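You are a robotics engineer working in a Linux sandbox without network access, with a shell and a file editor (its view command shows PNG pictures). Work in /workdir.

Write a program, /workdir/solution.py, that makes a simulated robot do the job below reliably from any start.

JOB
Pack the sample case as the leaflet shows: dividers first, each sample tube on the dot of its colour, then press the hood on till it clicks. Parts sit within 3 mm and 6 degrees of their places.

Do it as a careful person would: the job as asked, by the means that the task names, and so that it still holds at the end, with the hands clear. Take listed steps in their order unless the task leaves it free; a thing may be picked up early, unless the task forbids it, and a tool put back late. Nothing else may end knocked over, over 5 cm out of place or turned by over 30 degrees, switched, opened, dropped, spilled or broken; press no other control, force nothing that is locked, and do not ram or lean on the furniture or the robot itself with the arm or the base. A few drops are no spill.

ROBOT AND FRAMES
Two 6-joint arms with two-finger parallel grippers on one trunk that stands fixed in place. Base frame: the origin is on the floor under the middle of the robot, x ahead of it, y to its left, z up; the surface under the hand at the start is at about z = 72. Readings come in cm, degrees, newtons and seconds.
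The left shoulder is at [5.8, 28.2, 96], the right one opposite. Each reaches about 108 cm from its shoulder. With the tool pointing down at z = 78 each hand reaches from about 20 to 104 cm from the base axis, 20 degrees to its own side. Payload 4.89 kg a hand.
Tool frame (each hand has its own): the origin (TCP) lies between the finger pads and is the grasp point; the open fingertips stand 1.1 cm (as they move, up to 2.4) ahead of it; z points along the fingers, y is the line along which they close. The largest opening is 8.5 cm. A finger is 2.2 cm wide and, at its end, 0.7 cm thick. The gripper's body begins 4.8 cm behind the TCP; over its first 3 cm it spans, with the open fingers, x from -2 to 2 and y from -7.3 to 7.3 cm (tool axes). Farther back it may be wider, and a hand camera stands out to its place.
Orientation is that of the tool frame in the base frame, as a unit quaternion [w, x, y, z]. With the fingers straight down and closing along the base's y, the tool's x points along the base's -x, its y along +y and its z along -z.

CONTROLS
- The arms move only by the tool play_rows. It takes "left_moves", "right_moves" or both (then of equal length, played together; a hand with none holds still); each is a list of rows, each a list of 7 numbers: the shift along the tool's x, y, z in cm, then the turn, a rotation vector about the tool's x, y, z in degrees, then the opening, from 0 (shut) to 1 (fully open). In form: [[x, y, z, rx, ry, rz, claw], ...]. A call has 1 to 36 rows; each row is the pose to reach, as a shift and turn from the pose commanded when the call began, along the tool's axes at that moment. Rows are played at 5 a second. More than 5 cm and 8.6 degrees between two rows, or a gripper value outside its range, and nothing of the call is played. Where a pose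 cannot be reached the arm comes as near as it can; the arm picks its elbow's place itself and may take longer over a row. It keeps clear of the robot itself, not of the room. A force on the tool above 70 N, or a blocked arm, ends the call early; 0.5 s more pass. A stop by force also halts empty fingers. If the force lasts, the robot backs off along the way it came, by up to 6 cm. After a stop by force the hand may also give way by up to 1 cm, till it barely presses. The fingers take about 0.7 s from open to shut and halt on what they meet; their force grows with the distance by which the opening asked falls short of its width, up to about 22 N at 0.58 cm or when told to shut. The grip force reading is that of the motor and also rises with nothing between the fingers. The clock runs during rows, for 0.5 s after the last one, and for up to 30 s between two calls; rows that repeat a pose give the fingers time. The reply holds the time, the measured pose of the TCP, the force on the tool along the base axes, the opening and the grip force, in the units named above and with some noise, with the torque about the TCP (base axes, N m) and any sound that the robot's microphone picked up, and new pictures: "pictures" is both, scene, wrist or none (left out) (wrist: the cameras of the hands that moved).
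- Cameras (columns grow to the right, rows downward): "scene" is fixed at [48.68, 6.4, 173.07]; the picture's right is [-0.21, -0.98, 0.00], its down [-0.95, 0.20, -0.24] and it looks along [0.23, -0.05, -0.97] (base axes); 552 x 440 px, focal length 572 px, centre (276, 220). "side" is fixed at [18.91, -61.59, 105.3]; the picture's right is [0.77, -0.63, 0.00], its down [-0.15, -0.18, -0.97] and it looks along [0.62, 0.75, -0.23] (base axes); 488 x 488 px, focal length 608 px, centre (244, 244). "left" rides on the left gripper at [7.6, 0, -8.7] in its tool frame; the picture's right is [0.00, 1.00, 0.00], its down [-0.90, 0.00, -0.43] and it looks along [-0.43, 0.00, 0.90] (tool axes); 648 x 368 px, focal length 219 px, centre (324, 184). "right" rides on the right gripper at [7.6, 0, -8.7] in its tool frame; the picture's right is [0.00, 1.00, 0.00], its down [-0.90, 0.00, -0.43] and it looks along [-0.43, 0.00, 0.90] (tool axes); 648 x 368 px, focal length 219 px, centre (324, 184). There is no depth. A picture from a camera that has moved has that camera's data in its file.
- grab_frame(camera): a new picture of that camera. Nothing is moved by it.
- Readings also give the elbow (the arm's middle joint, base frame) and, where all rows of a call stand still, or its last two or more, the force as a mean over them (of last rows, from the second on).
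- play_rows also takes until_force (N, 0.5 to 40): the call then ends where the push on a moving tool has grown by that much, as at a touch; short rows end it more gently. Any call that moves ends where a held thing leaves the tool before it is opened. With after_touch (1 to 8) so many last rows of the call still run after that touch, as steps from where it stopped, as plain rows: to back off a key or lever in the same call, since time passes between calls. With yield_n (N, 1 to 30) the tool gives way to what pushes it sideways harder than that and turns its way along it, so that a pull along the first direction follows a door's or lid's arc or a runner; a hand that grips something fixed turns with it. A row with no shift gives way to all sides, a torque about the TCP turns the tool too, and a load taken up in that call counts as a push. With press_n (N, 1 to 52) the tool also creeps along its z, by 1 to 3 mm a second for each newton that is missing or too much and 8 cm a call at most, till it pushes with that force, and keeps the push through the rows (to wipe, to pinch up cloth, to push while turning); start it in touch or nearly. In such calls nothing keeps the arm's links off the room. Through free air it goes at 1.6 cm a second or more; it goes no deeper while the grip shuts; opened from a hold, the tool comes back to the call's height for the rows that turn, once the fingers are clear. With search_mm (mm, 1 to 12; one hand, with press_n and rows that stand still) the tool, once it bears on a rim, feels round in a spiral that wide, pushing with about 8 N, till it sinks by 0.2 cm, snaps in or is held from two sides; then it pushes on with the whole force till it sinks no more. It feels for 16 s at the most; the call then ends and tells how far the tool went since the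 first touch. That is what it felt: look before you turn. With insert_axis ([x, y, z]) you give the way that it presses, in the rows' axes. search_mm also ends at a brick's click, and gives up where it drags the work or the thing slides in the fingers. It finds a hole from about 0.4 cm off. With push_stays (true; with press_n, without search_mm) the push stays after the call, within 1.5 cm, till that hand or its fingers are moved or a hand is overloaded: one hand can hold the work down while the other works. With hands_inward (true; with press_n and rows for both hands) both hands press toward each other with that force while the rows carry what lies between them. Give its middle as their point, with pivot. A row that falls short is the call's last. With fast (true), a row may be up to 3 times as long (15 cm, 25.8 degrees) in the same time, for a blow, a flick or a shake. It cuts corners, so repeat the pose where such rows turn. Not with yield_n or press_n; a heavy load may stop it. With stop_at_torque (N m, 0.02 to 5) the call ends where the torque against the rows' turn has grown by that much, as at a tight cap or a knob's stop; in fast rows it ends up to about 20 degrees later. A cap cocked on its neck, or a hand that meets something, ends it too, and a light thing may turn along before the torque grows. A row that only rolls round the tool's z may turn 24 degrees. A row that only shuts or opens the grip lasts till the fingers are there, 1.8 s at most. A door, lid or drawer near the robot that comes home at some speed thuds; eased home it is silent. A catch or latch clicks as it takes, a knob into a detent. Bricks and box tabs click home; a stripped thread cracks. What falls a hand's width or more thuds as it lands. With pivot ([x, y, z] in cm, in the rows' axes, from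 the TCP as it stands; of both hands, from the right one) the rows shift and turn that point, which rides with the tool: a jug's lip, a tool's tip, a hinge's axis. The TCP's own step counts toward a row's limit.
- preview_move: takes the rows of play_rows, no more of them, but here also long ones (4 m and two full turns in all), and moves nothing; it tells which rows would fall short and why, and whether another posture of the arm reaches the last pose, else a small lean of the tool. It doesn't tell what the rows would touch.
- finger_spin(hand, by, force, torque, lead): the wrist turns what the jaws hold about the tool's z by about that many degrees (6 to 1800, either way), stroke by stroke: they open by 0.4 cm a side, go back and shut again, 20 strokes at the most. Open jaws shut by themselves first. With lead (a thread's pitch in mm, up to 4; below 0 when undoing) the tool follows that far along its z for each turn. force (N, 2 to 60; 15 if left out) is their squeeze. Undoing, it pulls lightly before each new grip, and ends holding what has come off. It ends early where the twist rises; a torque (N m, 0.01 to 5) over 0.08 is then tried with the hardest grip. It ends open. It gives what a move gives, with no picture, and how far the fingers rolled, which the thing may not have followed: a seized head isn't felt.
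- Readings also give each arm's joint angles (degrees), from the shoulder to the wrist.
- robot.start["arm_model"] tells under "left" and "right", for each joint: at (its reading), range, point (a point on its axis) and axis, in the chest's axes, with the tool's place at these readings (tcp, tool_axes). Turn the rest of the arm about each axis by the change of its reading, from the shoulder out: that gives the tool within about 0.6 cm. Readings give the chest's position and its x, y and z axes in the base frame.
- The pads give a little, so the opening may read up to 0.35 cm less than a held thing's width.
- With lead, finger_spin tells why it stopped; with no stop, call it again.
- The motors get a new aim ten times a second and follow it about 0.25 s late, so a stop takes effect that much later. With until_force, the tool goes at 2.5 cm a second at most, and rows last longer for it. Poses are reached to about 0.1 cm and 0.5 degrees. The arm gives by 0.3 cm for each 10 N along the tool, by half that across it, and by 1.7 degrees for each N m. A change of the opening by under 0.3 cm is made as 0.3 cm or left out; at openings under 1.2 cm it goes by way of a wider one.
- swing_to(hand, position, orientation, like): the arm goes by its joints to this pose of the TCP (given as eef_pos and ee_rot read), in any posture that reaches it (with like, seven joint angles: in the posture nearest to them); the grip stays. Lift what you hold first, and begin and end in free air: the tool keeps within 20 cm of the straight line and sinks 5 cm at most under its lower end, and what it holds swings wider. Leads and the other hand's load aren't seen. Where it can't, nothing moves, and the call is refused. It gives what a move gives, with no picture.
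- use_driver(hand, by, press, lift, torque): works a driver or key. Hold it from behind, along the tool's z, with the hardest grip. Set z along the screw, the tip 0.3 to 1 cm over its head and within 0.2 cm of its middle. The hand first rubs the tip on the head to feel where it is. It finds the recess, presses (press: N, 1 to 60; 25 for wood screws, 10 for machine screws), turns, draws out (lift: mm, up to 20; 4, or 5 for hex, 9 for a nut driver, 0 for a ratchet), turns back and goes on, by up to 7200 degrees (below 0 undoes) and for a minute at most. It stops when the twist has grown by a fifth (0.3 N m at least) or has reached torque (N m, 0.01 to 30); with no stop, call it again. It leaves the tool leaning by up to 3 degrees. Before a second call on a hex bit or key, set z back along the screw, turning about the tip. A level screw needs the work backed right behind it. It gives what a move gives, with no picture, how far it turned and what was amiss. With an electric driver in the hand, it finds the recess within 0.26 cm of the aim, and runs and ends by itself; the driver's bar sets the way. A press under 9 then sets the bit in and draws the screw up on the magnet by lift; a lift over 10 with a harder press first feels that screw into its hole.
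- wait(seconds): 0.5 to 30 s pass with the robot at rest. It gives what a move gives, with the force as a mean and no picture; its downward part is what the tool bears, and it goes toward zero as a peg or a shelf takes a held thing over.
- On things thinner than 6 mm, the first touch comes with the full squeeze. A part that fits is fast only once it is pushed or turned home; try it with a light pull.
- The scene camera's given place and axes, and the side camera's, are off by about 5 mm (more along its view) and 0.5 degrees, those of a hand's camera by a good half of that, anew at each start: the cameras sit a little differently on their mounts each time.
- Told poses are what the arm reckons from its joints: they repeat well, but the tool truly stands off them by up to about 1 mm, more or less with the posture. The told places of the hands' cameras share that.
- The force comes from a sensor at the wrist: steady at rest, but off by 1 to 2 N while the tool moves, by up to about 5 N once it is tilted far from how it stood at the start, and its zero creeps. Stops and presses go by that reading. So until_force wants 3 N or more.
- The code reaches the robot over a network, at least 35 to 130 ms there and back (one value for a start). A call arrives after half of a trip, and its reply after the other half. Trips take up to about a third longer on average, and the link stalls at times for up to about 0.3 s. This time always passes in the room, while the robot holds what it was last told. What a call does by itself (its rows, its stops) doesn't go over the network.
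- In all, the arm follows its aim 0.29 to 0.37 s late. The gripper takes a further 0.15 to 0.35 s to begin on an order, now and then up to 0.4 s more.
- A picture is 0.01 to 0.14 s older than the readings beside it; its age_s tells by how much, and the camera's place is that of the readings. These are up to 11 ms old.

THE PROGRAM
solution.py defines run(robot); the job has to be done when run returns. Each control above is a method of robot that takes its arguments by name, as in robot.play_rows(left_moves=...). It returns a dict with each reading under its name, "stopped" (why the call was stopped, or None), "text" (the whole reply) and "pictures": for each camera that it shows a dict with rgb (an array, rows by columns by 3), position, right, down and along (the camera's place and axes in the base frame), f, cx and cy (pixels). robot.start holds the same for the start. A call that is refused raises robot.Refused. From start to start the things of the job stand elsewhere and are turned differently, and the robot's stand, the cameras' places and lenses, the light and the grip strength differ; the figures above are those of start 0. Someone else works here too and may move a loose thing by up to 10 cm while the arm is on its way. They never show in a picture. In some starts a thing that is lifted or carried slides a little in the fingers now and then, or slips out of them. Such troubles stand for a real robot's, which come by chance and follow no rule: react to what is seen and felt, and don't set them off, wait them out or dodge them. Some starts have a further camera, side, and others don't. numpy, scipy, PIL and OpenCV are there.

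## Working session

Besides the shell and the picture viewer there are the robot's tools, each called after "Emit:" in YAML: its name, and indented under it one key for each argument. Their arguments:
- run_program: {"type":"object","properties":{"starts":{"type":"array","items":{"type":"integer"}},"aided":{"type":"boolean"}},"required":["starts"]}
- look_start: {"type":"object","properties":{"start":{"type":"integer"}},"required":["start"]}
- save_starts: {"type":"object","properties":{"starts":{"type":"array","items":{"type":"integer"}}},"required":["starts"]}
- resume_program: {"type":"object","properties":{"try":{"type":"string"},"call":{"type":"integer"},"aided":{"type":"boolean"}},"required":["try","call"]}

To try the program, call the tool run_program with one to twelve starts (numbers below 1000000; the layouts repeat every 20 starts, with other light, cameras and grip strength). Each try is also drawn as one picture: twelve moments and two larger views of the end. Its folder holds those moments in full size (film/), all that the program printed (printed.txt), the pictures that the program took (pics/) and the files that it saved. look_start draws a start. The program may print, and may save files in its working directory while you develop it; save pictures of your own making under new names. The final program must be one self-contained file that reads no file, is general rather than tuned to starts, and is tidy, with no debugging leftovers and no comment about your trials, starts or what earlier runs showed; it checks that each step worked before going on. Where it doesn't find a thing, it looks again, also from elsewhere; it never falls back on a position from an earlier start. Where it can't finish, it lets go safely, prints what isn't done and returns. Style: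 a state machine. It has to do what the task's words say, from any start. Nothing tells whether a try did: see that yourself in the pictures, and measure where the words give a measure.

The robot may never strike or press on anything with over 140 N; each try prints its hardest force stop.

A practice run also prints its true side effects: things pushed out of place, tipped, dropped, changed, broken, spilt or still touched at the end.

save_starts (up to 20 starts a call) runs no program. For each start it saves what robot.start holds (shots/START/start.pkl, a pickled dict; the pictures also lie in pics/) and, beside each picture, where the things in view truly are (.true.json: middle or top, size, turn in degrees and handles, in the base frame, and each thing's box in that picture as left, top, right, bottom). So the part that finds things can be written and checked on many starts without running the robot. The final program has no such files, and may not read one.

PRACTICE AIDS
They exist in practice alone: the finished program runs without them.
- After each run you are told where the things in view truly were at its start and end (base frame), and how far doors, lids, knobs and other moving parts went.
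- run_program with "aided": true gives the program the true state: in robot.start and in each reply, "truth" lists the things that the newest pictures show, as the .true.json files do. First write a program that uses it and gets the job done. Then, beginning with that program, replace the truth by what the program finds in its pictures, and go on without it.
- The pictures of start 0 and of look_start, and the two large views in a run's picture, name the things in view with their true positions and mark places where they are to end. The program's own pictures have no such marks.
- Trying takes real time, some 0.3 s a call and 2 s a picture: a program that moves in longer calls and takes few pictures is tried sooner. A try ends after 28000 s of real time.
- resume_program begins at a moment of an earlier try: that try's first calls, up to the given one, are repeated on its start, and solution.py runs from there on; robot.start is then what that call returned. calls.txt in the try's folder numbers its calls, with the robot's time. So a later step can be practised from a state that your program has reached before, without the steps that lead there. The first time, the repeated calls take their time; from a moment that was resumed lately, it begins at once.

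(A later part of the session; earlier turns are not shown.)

View /workdir/tmp/a.png

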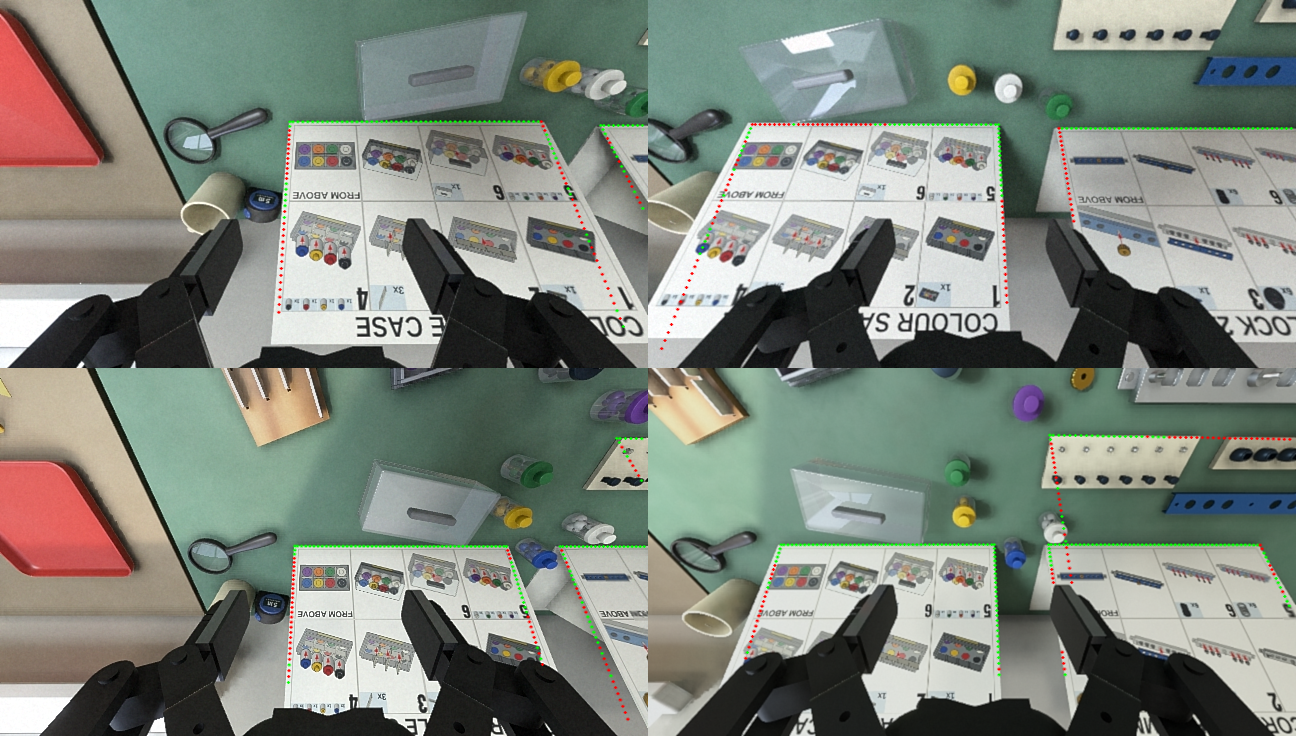

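```bash
cd /workdir && wc -l src/*.py && ls && cat build.py && cat t_leaf.py
```

```text
  121 src/harness.py
   97 src/p0_head.py
  272 src/p1_shapes.py
  347 src/p2_vision.py
  194 src/p3_hands.py
  183 src/p4_parts.py
  359 src/p5_world.py
  465 src/p6_job.py
 2038 total
ba0.py
ba1.py
ba2.py
build.py
colstat.py
dev.py
dsum.py
ed.py
fitdims.py
ldev.py
lib0.py
mkdrop.sh
moved.py
nn.sh
old
pics
proto_core.py
proto_run.py
runs
sh.sh
shots
solution.py
src
start0
summ.py
summ2.py
t_all.py
t_at.py
t_cache.py
t_fall.py
t_fall2.py
t_hold.py
t_hood.py
t_leaf.py
t_nom.py
t_notch.py
t_plan.py
t_side.py
t_start.py
t_survey.py
t_tubes.py
t_view.py
tmp
vdev.py
"""build.py [final] | [resume RUN CALL] [extra FILE]"""
import sys,glob,pickle,ast
a=sys.argv[1:]
s=''.join(open(f).read() for f in sorted(glob.glob('/workdir/src/p[0-9]_*.py')))
if 'final' not in a:
    s+=open('/workdir/src/harness.py').read()
    if 'resume' in a:
        i=a.index('resume'); S=pickle.load(open(f'/workdir/runs/{a[i+1]}/snap.pkl','rb'))[int(a[i+2])]; S['call']=int(a[i+2])
        s+=f'RESUME = pickle.loads({pickle.dumps(S)!r})\n'; print('resume at',S['state'])
    if 'extra' in a: s+=open(a[a.index('extra')+1]).read()
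ast.parse(s); open('/workdir/solution.py','w').write(s); print(len(s.split('\n')),'lines')
__name__='x'; exec(open('/workdir/t_hood.py').read())
ims=[]
for k in SV:
    V=[lview(l) for l in SV[k]]; w=World(); centre=np.mean([place(v.camera()) for v in V],0)+(12,0,0); t0=time.process_time()
    F=[]; _s=search
    def search(*a,**kw): o=_s(*a,**kw); F.extend(o); return o
    w.find_stands(V,centre,75); search=_s
    acc=[s for s in F if any(norm(b.pose-s.shape.blocks[0].at(s.pose).pose)<1e-6 for b in w.stands)]
    rej=[s for s in F if room([s.shape.blocks[0].at(s.pose)],w.stands)>-2]
    f=lambda s:'%s %.0f %.2f+%.2f'%(apply(s.pose,(9.65,0,0))[:2].round(1),bearing(s.pose[:,0]),s.edges,s.paint)
    print(k,' | '.join(map(f,acc)),'  REJ',' | '.join(map(f,rej[:1])),'%.0fs'%(time.process_time()-t0),flush=True)
    if k in('161','136'): ims+=[draw(v,[(s.shape,s.pose) for s in acc],1) for v in V[1::2]]
sheet(ims,2,'tmp/a.png')
```

```bash
cd /workdir && cat src/p5_world.py
```

```text
# ---------------------------------------------------------------- the table as last seen

class World:
    """Where the case, the rack and the parts are, kept up to date from pictures."""

    def __init__(self):
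        self.parts = packing_list()
        self.hood = self.parts[-1]
        self.case = self.rack = None
        self.stands = []    # the bulk of the leaflets
        self.empty_case, self.rack_shape = case_shape(), rack_shape()

    def case_shape(self):
        packed = [part for part in self.parts[:-1] if part.packed]
        shape = case_shape([part.paint for part in packed if isinstance(part, Tube)])
        for part in packed:
            shape.include(part.shape, part.seat, 1.0 if isinstance(part, Tube) else 0.01)
        return shape

    def walls(self):
        """The case's four walls, then its ledge and its floor."""
        return [block.at(self.case) for block in self.empty_case.blocks]

    def fixtures(self, case=True, rack=True):
        """The bulk of the leaflets, the case and the rack."""
        blocks = self.stands + (self.walls() if case and self.case is not None else [])
        return blocks + [block.at(self.rack) for block in self.rack_shape.blocks if rack and self.rack is not None]

    def blocks(self, without=None, case=True, rack=True, glass=True):
        """The bulk of all that is known on the table."""
        blocks = self.fixtures(case, rack)
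        for part in self.parts:
            if part is not without and (case or not part.packed) and (glass or part is not self.hood):
                blocks += part.blocks()
        return blocks

    def clearance(self, tool, opening, part):
        """How much room a hand has from the table and from all on it but the part."""
        blocks = hand_blocks(tool, opening)
        return min(room(blocks, self.blocks(part)), lowest(blocks) - TABLE)

    def find_case(self, views, radius=14):
        """Update the case's pose; gives how far it has moved, or None if it isn't seen."""
        shape, others = self.case_shape(), self.blocks(case=False, glass=False)
        found = []
        if self.case is not None:
            same = Sighting(shape, self.case, views, 0.4 * LEVEL, others)
            veiled = self.hood.pose is not None and self.in_case(self.hood.middle(), 3)
            if same.edges > 0.7 and same.paint > 0.45 or veiled and same.edges > 0.42:
                return self.set_case(same.pose)
            found.append(same)
        centre = place(views[0].camera() if self.case is None else self.case)
        found += search(shape, seeds_around(centre, radius, 0.9, range(0, 360, 9)), views, LEVEL, others)
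        best = max(found, key=lambda sighting: sighting.score, default=None)
        return self.set_case(best.pose) if best and best.edges > 0.5 and best.score > 0.85 else None

    def set_case(self, pose):
        moved = np.inf if self.case is None else norm(between(self.case, pose) * (1, 1, 1, 0, 0, 0.15))
        self.case = pose
        for part in self.parts:
            if part.packed:
                part.pose = pose @ part.seat
        return moved

    def align(self, views):
        """Take out what error is left in the cameras' places, so that all pictures agree on the case."""
        shape, others = self.case_shape(), self.blocks(case=False, glass=False)
        for view in views:
            seen = fit(shape, self.case, [view], np.array([0.1, 0.1, 0.05, 0.1, 0.1, 0.1]), others)
            view.told = self.case @ inv(seen) @ view.told

    def in_case(self, points, margin=0.0):
        return (abs(apply(inv(self.case), points)[..., :2]) < np.add((9.05, 4.85), margin)).all(-1)

    def in_rack(self, points, height=3.0):
        return self.rack is not None and (abs(apply(inv(self.rack), points)) < (8.8, 5.5, height)).all(-1)

    def find_stands(self, views, centre, radius):
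        """Note where the leaflets stand; they face the robot."""
        shape, stands = leaflet_shape(), []
        seeds = seeds_around(centre, radius, 1.2, range(-21, 22, 3))
        for sighting in search(shape, seeds, views, LEVEL * (2, 4, 0, 0, 0, 0.5), count=8, apart=10):
            block = shape.blocks[0].at(sighting.pose)
            if sighting.convinces() and room([block], stands) > -2:
                stands.append(block)
        self.stands = stands

    def find_rack(self, views, centre, radius):
        """Update the rack's pose, and that of the dividers in it; tells whether it was seen."""
        shape, others = self.rack_shape, self.blocks(rack=False, glass=False)
        found = [] if self.rack is None else [Sighting(shape, self.rack, views, 0.5 * LEVEL, others)]
        if not found or found[0].edges < 0.7 or found[0].paint < 0.3:
            found += search(shape, seeds_around(centre, radius, 0.9, range(0, 180, 9)), views, LEVEL, count=5)
        best = max(found, key=lambda sighting: sighting.score, default=None)
        if best is None or not best.convinces():
            return False
        if self.rack is not None:
            best.pose = nearest([best.pose, best.pose @ turn('z', 180)], self.rack)
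            for part in self.parts:
                if isinstance(part, Divider) and part.pose is not None and self.in_rack(part.middle()):
                    part.pose = best.pose @ inv(self.rack) @ part.pose
        self.rack = best.pose
        return True

    def find(self, part, views, centre, radius, fallen=True, doubt=0.0):
        """Look for a part around a point, standing and, if need be, fallen; tells whether it was seen.

        Some doubt is allowed where a closer look will follow.
        """
        best, most, astray = None, -np.inf, False
        finders = [(self.standing, 0.1), (self.lying, 0.12), (self.on_edge, -0.2), (self.fallen, 0), (self.unmoved, 0)]
        for finder, bonus in finders if fallen else finders[:1]:
            for sighting in finder(part, views, centre, radius):
                misses = sum(norm(part.middle(sighting.pose) - miss) < 2 for miss in part.misses)
                merit = sighting.score + 0.6 * (sighting.edges - 0.8) + bonus - 0.25 * misses
                if merit > most and sighting.convinces(doubt):
                    best, most, astray = sighting, merit, finder != self.standing
            if most > (1.5 if part.home is None else 1.9):
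                break
        if best:
            part.shape, part.pose = best.shape, best.pose
        if astray and isinstance(part, Divider):
            part.turn_right_way(views, self.blocks(part, glass=False))
        return bool(best)

    def ground(self, part, views, centre, radius, spacing):
        """The spots around a centre where a part may be: on the mat, or on the case, the rack or the hood."""
        spots = spots_around(centre, radius, spacing)
        keep = mat_share(spots, views, norm(part.loose.blocks[0].half) + 1) > 0.15
        for pose in (self.case, self.rack, self.hood.pose):
            if pose is not None:
                keep |= (abs(apply(inv(pose), spots)[:, :2]) < (11, 7.5)).all(1)
        return spots[keep]

    def standing(self, part, views, centre, radius):
        """The sightings of a part that stands as it should: in its seat, in the rack or on the table."""
        others = self.blocks(part, glass=False)
        found = [Sighting(part.standing, self.case @ part.seat, views, part.play, others)]
        if isinstance(part, Divider):
            return found + self.racked(part, views, centre, radius)
        if isinstance(part, Tube):
            seeds = seeds_at(self.ground(part, views, centre, radius, 0.6), [0])
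            return found + search(part.standing, seeds, views, part.play, others, 4)
        spots = self.ground(part, views, centre, radius, 0.8)
        seeds = seeds_at(spots[~self.in_case(spots, 4)], range(0, 180, 9))
        return found + search(part.standing, seeds, views, part.play, others, 12, apart=4)

    def racked(self, part, views, centre, radius):
        """The sightings of a divider in the rack's slots: outer ones first, as they are easier to get at."""
        if not self.find_rack(views, centre, radius + 5):
            return []
        taken = [other.middle() for other in self.parts
                 if isinstance(other, Divider) and other is not part and other.pose is not None]
        slots = [self.rack @ move(0, y, FLOOR) for y in sorted(RACK_SLOTS, key=abs, reverse=True)]
        slots = [slot for slot in slots if all(norm(part.middle(slot) - middle) > 1.5 for middle in taken)]
        shape, spread = part.standing, part.play * (1, 1, 0.3, 0.3, 0.3, 0.5)
        found = [Sighting(shape, climb(shape, slot, views, spread), views, part.play) for slot in slots]
        found = [sighting for sighting in found if sighting.convinces()]
        return [sighting for sighting in found if sighting.edges > max(other.edges for other in found) - 0.15][:1]

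    def lying(self, part, views, centre, radius):
        """The sightings of a part in the ways in which it can lie on the table or on the rack."""
        found = []
        spots = self.ground(part, views, centre, radius, 0.6)
        spots[:, 2] += RACK_TOP * self.in_rack(spots)
        seeds = seeds_at(spots[~self.in_case(spots)], range(0, 360, 10))
        for rest in part.rests:
            upward = abs(rest[2, :3]) > 0.7
            spread = np.r_[np.where(upward, 0.08, 0.5), np.where(upward, 6, 0.5)]
            found += self.polish(part, seeds @ rest.astype(np.float32), views, spread)
        return found

    def on_edge(self, part, views, centre, radius):
        """The sightings of a divider that has landed upright, by its top alone: its faces may be in the shade."""
        if not isinstance(part, Divider):
            return []
        sieves, spots = self.sieves(part, views), self.ground(part, views, centre, radius, 0.5)
        feet = painted_points('streak', sieves, spots, centre, radius) - HIGH * UP
        seeds = seeds_at(feet[feet[:, 2] > TABLE - 0.4], range(0, 180, 4))
        found = search(part.standing, seeds, views, ON_EDGE, self.blocks(part, glass=False), 8, sieves)
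        return [sighting for sighting in found
                if self.has_room(part, sighting.pose) and not self.in_rack(place(sighting.pose), RACK_TOP - 0.3)]

    def fallen(self, part, views, centre, radius):
        """The sightings of a part in any attitude, around the points that have its paint."""
        spots = self.ground(part, views, centre, radius, 0.5)
        points = painted_points(part.paint, self.sieves(part, views), spots, centre, radius)
        attitudes = (np.array(part.attitudes()) @ move(*-np.array(part.heart))).astype(np.float32)
        corners = np.vstack([block.corners() for block in part.loose.blocks])
        depths = (attitudes[:, 2, :3] @ corners.T).min(1) + attitudes[:, 2, 3]
        i, j = np.nonzero(points[:, 2:] + depths > TABLE - 0.6)
        seeds = attitudes[j]
        seeds[:, :3, 3] += points[i]
        return self.polish(part, seeds, views, part.tumble)

    def unmoved(self, part, views, *_):
        """The sightings of a fallen part where it was last seen."""
        known = part.pose is not None and part.shape is part.loose
        return self.polish(part, part.pose[None], views, part.tumble) if known else []

    def sieves(self, part, views):
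        """The pictures, and the same again without the things that are easily taken for a part."""
        if part.paint != 'white':
            return views
        known = [block for other in self.parts[:-1] if other is not part for block in other.blocks()]
        return views + [view.without(known + self.walls()[:4]) for view in views]

    def polish(self, part, seeds, views, spread):
        """Search for a fallen part, then try again from the best finds and from the poses that look like them."""
        others = self.blocks(part, glass=False)
        found = search(part.loose, seeds, views, spread, others, 12, self.sieves(part, views))
        found = [sighting for sighting in found if self.has_room(part, sighting.pose)][:3]
        starts = [pose for sighting in found for pose in part.lookalikes(sighting.pose)]
        starts += [climb(part.loose, sighting.pose, views, spread, others) for sighting in found]
        again = [Sighting(part.loose, pose, views, spread, others) for pose in starts]
        return found + [sighting for sighting in again if self.has_room(part, sighting.pose)]

    def has_room(self, part, pose):
        """Whether a part can be at a pose: above the table, and not where the case, the rack or another part are."""
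        blocks = [block.at(pose) for block in part.loose.blocks]
        others = [other for other in self.parts[:-1] if other is not part and other.pose is not None]
        core = np.vstack([block.core() for block in blocks])
        solid = self.fixtures() + [block for other in others if other.packed for block in other.blocks()]
        taken = [block.contains(core) for block in solid]
        free = (room(blocks, self.walls()) > -0.5 and np.any(taken, axis=0).mean() < 0.4
                and all(norm(part.middle(pose) - other.middle()) > 0.6 for other in others))
        return lowest(blocks) > TABLE - 0.7 and (free or part is self.hood)

    def refine(self, part, views):
        """Tells whether a part is still where it was last seen; the pose of a standing one is improved."""
        sighting = Sighting(part.shape, part.pose, views, part.play, self.blocks(part, glass=False))
        if part.shape is part.loose:
            return sighting.edges > 0.55 and norm(place(sighting.pose) - place(part.pose)) < 0.8
        there = sighting.convinces(0.3)
        if there:
            part.pose = sighting.pose
        return there

    def confirm(self, part, views):
        """Tells whether the pictures show a part in its seat."""
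        part.shape, part.pose = part.standing, self.case @ part.seat
        return self.refine(part, views) and part.sits_in(self.case)


# ---------------------------------------------------------------- planning

class Plan(NamedTuple):
    cost: float
    hand: Hand = None
    grip: Grip = None
    pose: np.ndarray = None    # of the part


NO_PLAN = Plan(np.inf)


def cheapest(plans, *extras):
    """The best of some plans, with further costs that are worked out only where they can matter."""
    best = NO_PLAN
    for plan in sorted(plans, key=lambda plan: plan.cost):
        cost = plan.cost
        for extra in extras:
            if cost < best.cost:
                cost += extra(plan)
        if cost < best.cost:
            best = plan._replace(cost=cost)
    return best


def crowding(spare):
    return 10 * max(0.3 - spare, 0) + 40 * max(-spare, 0) if spare > -0.25 else np.inf


def plan_seat(world, part, hand, grip):
    """Which way round the part best goes into the case."""
    plans = [Plan(max(hand.effort(raised(seat @ grip.pose, height)) for height in (0, 9)), hand, grip, seat)
             for seat in part.seats(world.case)]
    return cheapest(plans, lambda plan: crowding(world.clearance(plan.pose @ grip.pose, grip.width + 1.2, part)))


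def plan_hand_over(world, part, giver, held):
    """Where one hand should offer the part, high enough to turn it any way, and how the other then takes it.

    The hood has to rest on one of the pads; else its weight would swing it round between them.
    """
    taker, plans = giver.other, []
    giving = hand_blocks(held.pose, held.opening)
    sweep = max(10.5, *(norm(block.corners() - place(held.pose), axis=1).max() for block in part.loose.blocks))
    for yaw, grip in itertools.product(part.twins, part.grips()[:5]):
        grip = grip._replace(pose=turn('z', yaw) @ grip.pose)
        ways = np.array([-held.pose[:3, 2], -grip.pose[:3, 2]])
        facing = -ways[0] @ ways[1]
        if not -0.6 < facing < 0.7 or grip.pose[:3, 0] @ ways[0] > 0.3:
            continue
        up, across = unit(ways.sum(0)), unit(ways[0] - ways[1]) * giver.side
        upright = np.eye(4)
        upright[:3, :3] = np.cross(across, up), across, up
        for lean in (-40, -20, 0, 20, 40):
            pose = move(60, 0, CLEAR_HEIGHT + sweep) @ turn('y', lean) @ upright @ move(*-place(held.pose + grip.pose) / 2)
            if abs(pose[2, 0]) < 0.3 if part is world.hood else abs(lean) < 40:
                cost = giver.effort(pose @ held.pose) + taker.effort(grip.tool(pose, 5)) + 10 * (facing > 0.6)
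                plans.append(Plan(cost + grip.cost, taker, grip, pose))
    return cheapest(plans, lambda plan: crowding(room(hand_blocks(plan.grip.pose, plan.grip.opening), giving) - 0.4),
                    lambda plan: plan_seat(world, part, taker, plan.grip).cost)


def plan_grasp(world, part, hands, shift=(0, 0, 0)):
    """The hand, the grip and the way round that are easiest at both ends and clear of other things."""
    plans, onward = [], {}
    for hand, yaw, grip in itertools.product(hands, part.twins, part.grips()):
        pose = move(*shift) @ part.pose @ turn('z', yaw)
        tool = pose @ grip.pose
        if 180 - tilt(tool) < 48:
            cost = max(hand.effort(tool), hand.effort(raised(tool, 9))) + ((180 - tilt(tool)) / 14) ** 2 + grip.cost
            cost += 6 * sum(norm(between(tool, fumble) * (1, 1, 1, 0.15, 0.15, 0.15)) < 1 for fumble in part.fumbles)
            plans.append(Plan(cost + 0.2 * (hand is not hands[0]), hand, grip, pose))

    def next_step(plan):
        key = plan.hand, plan.grip.pose.tobytes()
        if key not in onward:
            onward[key] = (plan_seat if plan.grip.final else plan_hand_over)(world, part, plan.hand, plan.grip).cost
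        return onward[key]

    def coming(plan):
        tools = [plan.grip.tool(plan.pose, distance) for distance in (0, 1.3, 2.6)]
        return crowding(min(world.clearance(tool, plan.grip.opening, part) for tool in tools))

    def closing(plan):
        return min(40 * max(-world.clearance(plan.pose @ plan.grip.pose, plan.grip.width, part) - 0.05, 0), 12)

    return cheapest(plans, coming, closing, next_step)


def plan_nudge(world, part, hands):
    """Where the shut fingers set out to shift a fallen part, their way, and whether they sweep or press on it.

    A divider that leans is swept off by its upper edge, an overturned hood is swept nearer from within.
    Anything else is drawn to where a grip fits.
    """
    def spare(way):
        return room([block.at(move(*way)) for block in part.blocks()], world.blocks(part))

    rising = part.pose[:3, 2] * np.sign(part.pose[2, 2])
    if isinstance(part, Divider) and rising[2] > 0.2:
        way = -3 * unit(rising * (1, 1, 0))
        start, sweeps = part.middle() + HIGH / 2 * rising - way / 2 - 0.15 * UP, True
    elif part is world.hood and tilt(part.pose) > 130:
        start, sweeps, way = part.middle(), True, (-7.5, 0, 0)
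    else:
        start, sweeps = part.middle() + (part.middle()[2] - lowest(part.blocks())) * UP, False
        ways = apply(turn('z', bearing(rising)), np.vstack([1.5 * circle(8), 4.5 * circle(8)]))
        ways = sorted(ways, key=lambda way: -min(spare(way), spare(way / 2)))
        ways = [way for way in ways[:8] if spare(way) > min(spare(ways[0]), 0) - 0.1]
        way = min(ways, key=lambda way: plan_grasp(world, part, hands, way).cost + norm(way))
    tools = [move(*start) @ turn('zy', angles) @ DOWN @ move(z=-fingertip(0))
             for angles in grid(range(0, 360, 15), (0, -12, -24))]
    plans = [Plan(hand.effort(tool) + (180 - tilt(tool)) / 4, hand, None, tool) for hand in hands for tool in tools]
    return cheapest(plans, lambda plan: crowding(world.clearance(plan.pose, 0, part))), move(*way), sweeps
```

```bash
cd /workdir && cat src/p6_job.py
```

```text
# ---------------------------------------------------------------- the job

PATIENCE = 10                                  # setbacks with one part, before it is given up
WHOLE_TABLE = 75                               # the radius of the widest search
BOTH_SIDES = ((-8, 16), (-8, -16))             # pitch and roll of the hand for each picture
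ALL_ROUND = ((-4, 25), (-24, 0), (-4, -25))


class State(Enum):
    CALIBRATE = auto()
    SURVEY = auto()
    CHOOSE = auto()
    LOCATE = auto()
    SEEK = auto()
    NUDGE = auto()
    PICK = auto()
    HAND_OVER = auto()
    CARRY = auto()
    INSERT = auto()
    CHECK = auto()
    INSPECT = auto()
    PRESS = auto()
    RECOVER = auto()
    PUT_BACK = auto()
    GIVE_UP = auto()
    SET_DOWN = auto()
    FINISH = auto()
    STOPPED = auto()


WAY_OUT = {State.GIVE_UP: State.SET_DOWN, State.SET_DOWN: State.FINISH, State.FINISH: State.STOPPED}


class Job:
    """The state machine. Each state is the method of its name, which returns the next state."""

    def __init__(self, robot):
        self.rig, self.world = Rig(robot), World()
        self.uncalibrated = list(self.rig.hands)
        self.part = None                 # the part in work
        self.hand = self.rig.hands[1]    # the hand that works on it
        self.grip = None                 # how the hand holds it; None while it doesn't
        self.origin = None               # the tool's pose where it was picked up
        self.setbacks = 0                # since the last part went in
        self.retries = 0                 # since the hand took hold

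    def run(self):
        state = State.CALIBRATE
        while state is not State.STOPPED:
            try:
                state = getattr(self, state.name.lower())()
            except Trouble as trouble:
                print(f'{state.name.lower()} {self.part.name if self.part else "camera"}: {trouble}')
                self.setbacks += 1
                remedy = State.PUT_BACK if isinstance(trouble, Misfit) else State.RECOVER
                state = WAY_OUT.get(state, remedy if self.setbacks < PATIENCE else State.GIVE_UP)

    # -- looking round

    def overview(self, hand):
        """Pictures of the table from high up, on this hand's side; from other places after each setback."""
        hand.take_turn()
        y, z = 6 + hand.side * (16, 26, 8)[self.setbacks % 3], TABLE + (29, 24)[self.setbacks % 2]
        stands = ((44, 0), (60, 0), (78, 10)) if self.setbacks else ((56, 0), (78, 10))
        return [hand.look(flat(x, y, 0, z) @ DOWN @ turn('y', -lean), FULL_OPENING) for x, lean in stands]

    def panorama(self):
        """Pictures of the whole table, and the middle of what they show."""
        views = [view for hand in self.rig.hands[::-1] for view in self.overview(hand)]
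        self.world.find_case(views, 40)
        return views, np.mean([place(view.camera()) for view in views], axis=0) + (12, 0, 0)

    def look_round(self, hand, point, distance, yaw, slants):
        """Pictures of a point from several sides."""
        hand.take_turn()
        return [hand.look(hand.viewpoint(point, distance, yaw, *slant), FULL_OPENING) for slant in slants]

    def calibrate(self):
        """Learn where a hand's camera truly sits, from pictures of the case."""
        hand, world = self.uncalibrated[0], self.world
        hand.mount[:] = 0
        shape = world.case_shape()

        def seeming_pose(views, centre, radius):
            found = search(shape, seeds_around(centre, radius, 0.9, range(0, 360, 9)), views, UNCALIBRATED)
            if not found or found[0].edges < 0.55 or found[0].paint < 0.35:
                raise Trouble('the case is not in sight')
            return found[0].pose

        pose = seeming_pose(self.overview(hand), place(hand.pose) - (8, 0, 0), 42)
        poses, views = [], []
        for stand in ((32, 0, 0, 0), (21, -75, 0, 0), (22, -30, 0, 28), (22, 0, -25, 0), (22, 30, 0, -28), (21, 75, 0, 0)):
            views.append(hand.look(hand.viewpoint(place(pose), *stand)))
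            pose = seeming_pose(views[-1:], place(pose), 13)
            poses.append(pose)
        pose, share = calibrate(shape, poses, views)
        if share < 0.6:
            raise Trouble('the pictures of the case disagree')
        world.set_case(pose)
        self.uncalibrated.pop(0)
        return State.CALIBRATE if self.uncalibrated else State.SURVEY

    def survey(self):
        """Note where everything is."""
        views, centre = self.panorama()
        for part in self.world.parts:
            self.world.find(part, views, centre, WHOLE_TABLE, fallen=False, doubt=0.4)
        self.setbacks = 0
        return State.CHOOSE

    def choose(self):
        """Go on to the next part; the dividers, and then the tubes, are first looked over together."""
        parts = self.world.parts
        self.part = next((part for part in parts if not part.packed), None)
        if self.part is None:
            return State.FINISH
        if any(part.packed and not part.inspected and type(part) is not type(self.part) for part in parts):
            return State.INSPECT
        return State.SEEK if self.part.pose is None else State.LOCATE

    def seek(self):
        """Look for a lost part: with each hand around where it was last seen, then all over the table."""
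        part, world = self.part, self.world
        spot = None if part.pose is None else np.r_[part.middle()[:2], TABLE + 2]
        part.pose = None
        if spot is not None and len(part.misses) % 3 < 2:
            for hand in sorted(self.rig.hands, key=lambda hand: norm(hand.base - spot)):
                if hand.side * spot[1] > -15:
                    views = self.look_round(hand, spot, 28, 0, ALL_ROUND)
                    world.find_case(views)
                    if world.find(part, views, spot, part.stray, doubt=0.15):
                        return State.LOCATE
        if not world.find(part, *self.panorama(), WHOLE_TABLE, doubt=0.4):
            raise Trouble('it is nowhere in sight')
        return State.LOCATE

    # -- taking a part

    def locate(self):
        """Look at the part from close by, till it is seen where the hand expects it."""
        part, world = self.part, self.world
        for _ in range(3):
            plan = plan_grasp(world, part, (self.hand, self.hand.other))
            expected = part.middle()
            hand = self.hand = plan.hand or min(self.rig.hands, key=lambda hand: norm(hand.base - expected))
            yaw = -hand.posture(plan.pose @ plan.grip.pose).roll if plan.hand else 0
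            views = self.look_round(hand, expected, 21, yaw, ALL_ROUND if self.setbacks else BOTH_SIDES)
            if not world.find(part, views, expected, 13):
                part.misses.append(expected)
                raise Trouble('it is not where it was')
            if norm(part.middle() - expected) < 3:
                break
        if part.sits_in(world.case) and (part is not world.hood or self.rig.clicked):
            part.inspected = True
            return self.done()
        return State.PICK

    def nudge(self):
        """Shift a part that no grip fits."""
        part = self.part
        part.fumbles = []
        (_, hand, _, tool), way, sweeps = plan_nudge(self.world, part, self.rig.hands)
        if hand is None or part.shape is not part.loose:
            part.misses.append(part.middle())
            raise Trouble('no hand can get at it')
        self.hand = hand
        hand.take_turn()
        hand.travel(raised(tool, CLEAR_HEIGHT - lowest(hand_blocks(tool, 0))), 0)
        touched = hand.feel(raised(tool, 0 if sweeps else -0.6))
        if sweeps:
            hand.go(raised(hand.aim, 0.3 * touched))
            hand.feel(way @ hand.aim)
        elif touched:
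            hand.push(5)
            hand.go(way @ hand.aim, pace=0.25, press_n=5)
        raise Trouble('it had to be moved clear first')

    def pick(self):
        part, world = self.part, self.world
        _, hand, grip, pose = plan_grasp(world, part, (self.hand, self.hand.other))
        if hand is None or len(part.fumbles) > 1 and not grip.final:
            return State.NUDGE
        if part.home is None:
            part.home = flat(*part.middle()[:2], bearing(pose[:, 0]))
        self.hand, part.pose = hand, pose
        part.fumbles.append(grip.tool(pose))
        hand.take_turn()
        ready = grip.tool(part.pose, 3)
        hand.travel(raised(ready, max(CLEAR_HEIGHT - lowest(hand_blocks(ready, grip.opening)), 0)), grip.opening)
        if hand.feel(ready, hold=2, pictures='wrist'):
            raise Trouble('something is in the way')
        if not world.refine(part, [hand.view(self.rig.reply['pictures'][hand.name])]):
            raise Trouble('it is no longer there')
        self.take(hand, grip)
        self.origin = hand.pose
        part.misses, part.fumbles = [], []
        if isinstance(part, Divider) and grip.final and world.in_case(part.middle()):
            hand.feel(grip.tool(part.levelled()), force=8, pace=0.3)    # askew, it would bind in a notch
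        return State.CARRY if grip.final else State.HAND_OVER

    def take(self, hand, grip):
        """Close a hand on the part. One that lies flat is pinched with the fingertips down on what it lies on."""
        part = self.part
        pinch = isinstance(part, Divider) and grip.width > 1
        hand.go(grip.tool(part.pose, 2.6))
        hand.feel(grip.tool(part.pose, -0.35 if pinch else 0), pace=0.3 if pinch else 0.5)
        if norm(place(hand.pose) - place(grip.tool(part.pose))) > 0.5:
            raise Trouble('the fingers met something')
        if pinch:
            hand.go(hand.aim @ move(z=fingertip(grip.opening) - fingertip(grip.width)))
        hand.grip(0)
        if not hand.holds(grip.width):
            hand.grip(grip.opening)
            raise Trouble('the fingers missed it')
        self.hand, self.grip, self.retries = hand, grip, 0
        part.shape = part.loose
        self.check_hold()

    def check_hold(self):
        self.part.pose = self.hand.pose @ inv(self.grip.pose)
        if not self.hand.holds(self.grip.width):
            raise Trouble('it is not in the fingers')

    def lift(self):
        self.hand.other.park()
        self.hand.rise([block.at(inv(self.grip.pose)) for block in self.part.shape.blocks], pace=1.5)
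        self.check_hold()

    def see_hold(self, views):
        """See how the part truly sits in the fingers, if that can be made out."""
        part, spread = self.part, self.grip.slide()
        others = self.world.blocks(part, glass=False)
        starts = [part.pose, climb(part.shape, part.pose, views, spread, others)]
        best = max((Sighting(part.shape, start, views, spread, others) for start in starts),
                   key=lambda sighting: sighting.edges)
        if best.edges > 0.4:
            part.pose, self.grip = best.pose, self.grip._replace(pose=inv(best.pose) @ self.hand.pose)

    def hand_over(self):
        """Pass a fallen part to the other hand, which takes it the right way up. The hood is then taken anew."""
        part, giver = self.part, self.hand
        self.lift()
        _, taker, grip, pose = plan_hand_over(self.world, part, giver, self.grip)
        if taker is None:
            raise Trouble('the other hand can not take it over')
        giver.go(placed(giver.aim, (*place(giver.aim + pose)[:2] / 2, pose[2, 3])), pace=3)
        giver.travel(pose @ self.grip.pose, pace=3)
        for distance in (12, 4):
            views = [taker.look(grip.tool(part.pose if distance < 12 else pose, distance), grip.opening), giver.look()]
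            self.check_hold()
            self.see_hold(views)
        held = self.grip
        self.take(taker, grip)
        giver.grip(held.opening)
        giver.go(giver.aim @ move(z=-8), pace=2)
        return State.PUT_BACK if part is self.world.hood else State.CARRY

    # -- putting it in

    def above_seat(self, height):
        """The tool's pose that holds the part so high over its seat, the same way round as it is now."""
        return raised(nearest(self.part.seats(self.world.case), self.part.pose) @ self.grip.pose, height)

    def height(self):
        """How high the held part is over its seat."""
        return self.hand.pose[2, 3] - self.above_seat(0)[2, 3]

    def carry(self):
        """Bring the part over its seat, following the case if that has been moved."""
        part, hand, world = self.part, self.hand, self.world
        for _ in range(3):
            self.lift()
            seat = plan_seat(world, part, hand, self.grip).pose
            if seat is None:
                raise Trouble('its seat is out of reach')
            view = hand.look(raised(seat @ self.grip.pose, CLEAR_HEIGHT - seat[2, 3]), pace=3)
            self.check_hold()
            moved = world.find_case([view])
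            if moved is None:
                raise Trouble('the case is not in sight')
            if moved < 1:
                return State.INSERT
        raise Trouble('the case does not stay in one place')

    def side_view(self, point):
        """A pose for the free hand from which it sees a point slantwise, along the line on which the fingers close."""
        hand, other = self.hand, self.hand.other
        busy = hand_blocks(hand.pose, hand.gap) + self.part.blocks()
        options = []
        for azimuth, distance in itertools.product(range(40, 149, 12), (27, 30, 34, 40)):
            lens = (flat(*point[:2], other.side * (azimuth - 90), point[2]) @ turn('x', -53 * other.side)
                    @ move(z=distance))
            tool = lens @ turn('x', 33 * other.side) @ DOWN @ turn('y', 10) @ move(*-np.array(LENS))
            askew = 1 - abs(unit(place(lens)[:2] - point[:2]) @ hand.pose[:2, 1])
            options.append((other.effort(tool) + 6 * askew + distance / 6 + RANDOM.uniform(0, self.setbacks), tool))
        for cost, tool in sorted(options, key=lambda option: option[0]):
            blocks = hand_blocks(tool, 0)
            if np.isfinite(cost) and lowest(blocks) > CLEAR_HEIGHT and room(blocks, busy) > 2.9:
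                return tool
        raise Trouble('the free hand finds no place to look from')

    def both_views(self):
        """What the two hands see of the case, which has to be where it was."""
        views = [self.hand.look(self.hand.aim), self.hand.other.look()]
        moved = self.world.find_case(views)
        if moved is None or moved > 1:
            raise Trouble('the case is not where it was')
        self.world.align(views)
        return views

    def aim_from(self, height):
        """Stop a little over a height, see how the part hangs there, and set it right."""
        if self.hand.feel(self.above_seat(height + 0.7), hold=1):
            raise Trouble('something is in the way')
        self.check_hold()
        self.see_hold(self.both_views())
        self.hand.go(self.above_seat(height + 0.5), hold=1)

    def lower(self):
        """Let the part down by feel; tells whether it came to rest in its seat.

        Where it catches on an edge it is jiggled, or eased up and set down a little aside.
        """
        part, hand = self.part, self.hand
        axes = part.pose[:3, :2].T
        for jiggle, aside in ((0, 0), (0.18, 0), (0, (1, 1)), (0, (-1, -1)), (0, (1, -1)), (0, (-1, 1)), (0.3, 0)):
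            shift = move(*0.11 * np.multiply(aside, (1, 1)) @ axes)
            if jiggle:
                hand.jiggle(axes, jiggle)
            if aside:
                hand.follow([raised(hand.aim, 0.3)] + 2 * [shift @ self.above_seat(self.height() + 0.3)])
            touched = any(hand.feel(shift @ self.above_seat(height), pace=pace)
                          for height, pace in ((part.entry - 0.5, 0.15), (-0.4, 0.3)) if height < self.height() - 0.1)
            self.check_hold()
            if self.height() < part.slack:
                return touched
        return False

    def insert(self):
        part, hand = self.part, self.hand
        hand.other.travel(self.side_view(apply(self.world.case @ part.seat, 5 * UP)), 0)
        if part.hover > part.entry:
            self.aim_from(part.hover)
        for _ in range(3):
            self.aim_from(part.entry)
            if self.lower():
                return State.PRESS if part is self.world.hood else State.CHECK
            hand.go(self.above_seat(part.entry + 1), pace=1)
        raise Misfit('it does not go in')

    def let_go(self):
        self.hand.grip(min(self.grip.width + 1.2, FULL_OPENING))
        self.grip = None
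        self.hand.rise()

    def check(self):
        """Let go, and look whether the part sits in its place."""
        self.let_go()
        if not self.world.confirm(self.part, self.both_views()):
            raise Trouble('it does not sit right')
        return self.done()

    def done(self):
        print(f'packed the {self.part.name}')
        self.part.packed, self.part.shape = True, self.part.standing
        self.setbacks = 0
        return State.CHOOSE

    def inspect(self):
        """Look over the packed parts before the next kind goes in; one that is amiss is taken up again."""
        world = self.world
        views = self.look_round(self.hand, apply(world.case, 3 * UP), 22, 0, ((-8, 12), (-8, -12)))
        if world.find_case(views) is None:
            raise Trouble('the case is not in sight')
        for part in world.parts:
            if part.packed and not part.inspected:
                part.packed = part.inspected = world.confirm(part, views)
        return State.CHOOSE

    def press(self):
        """Press the hood down, harder by steps, till it clicks."""
        for force in (8, 14, 20, 27, 34, 42, 50):
            if not self.rig.clicked:
                self.hand.push(force)
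        self.hand.push(2)
        if not self.rig.clicked or self.height() > 0.4:
            raise Trouble('it does not click')
        self.let_go()
        return self.done()

    # -- when something has gone wrong

    def holding(self):
        if self.grip and not self.hand.holds(self.grip.width):
            self.part.pose, self.grip = self.hand.pose @ inv(self.grip.pose), None
        return self.grip is not None

    def recover(self):
        """Get clear. A lost part is sought; with one still held, the case is. After some tries it is taken anew."""
        hand, world = self.hand, self.world
        if not self.holding():
            for each in (hand, hand.other):
                each.rise()
            if self.uncalibrated:
                return State.CALIBRATE
            return State.SEEK if self.part else State.SURVEY
        if not self.grip.final:
            hand.other.go(hand.other.aim @ move(z=-6), pace=2)
        self.retries += 1
        if self.retries == 3:
            return State.PUT_BACK
        if not self.grip.final:
            return State.HAND_OVER
        self.lift()
        views = [hand.look(hand.viewpoint(place(world.case), 34), pace=3)]
        self.check_hold()
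        views.append(hand.other.look(self.side_view(apply(world.case, 5 * UP)), 0))
        world.find_case(views, 20)
        return State.CARRY

    def take_back(self):
        """Bring the held part over the place where it first stood or, if it isn't held upright, where it lay."""
        part, hand = self.part, self.hand
        self.lift()
        tools = [self.grip.tool(part.home @ turn('z', yaw)) for yaw in part.twins] if self.grip.final else [self.origin]
        hand.travel(min((raised(tool, hand.aim[2, 3] - tool[2, 3]) for tool in tools), key=hand.effort), pace=3)
        self.check_hold()

    def put_down(self):
        """Lower the held part till it rests on something, and let go."""
        try:
            self.hand.feel(raised(self.hand.aim, TABLE - 0.3 - lowest(self.part.blocks())))
        finally:
            self.part.pose = self.hand.pose @ inv(self.grip.pose)
            self.let_go()

    def put_back(self):
        """Set the held part down, to take it anew once the ones last packed have been looked over."""
        self.take_back()
        self.put_down()
        packed = [part for part in self.world.parts if part.packed]
        for part in packed:
            part.inspected = type(part) is not type(packed[-1])
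        return State.INSPECT

    def give_up(self):
        if self.holding():
            self.take_back()
        return State.SET_DOWN

    def set_down(self):
        if self.holding():
            self.put_down()
        return State.FINISH

    def finish(self):
        missing = [part.name for part in self.world.parts if not part.packed]
        print('Not done: ' + ', '.join(missing) if missing else 'The case is packed and shut.')
        for hand in self.rig.hands:
            hand.park()
        return State.STOPPED


def run(robot):
    Job(robot).run()
```

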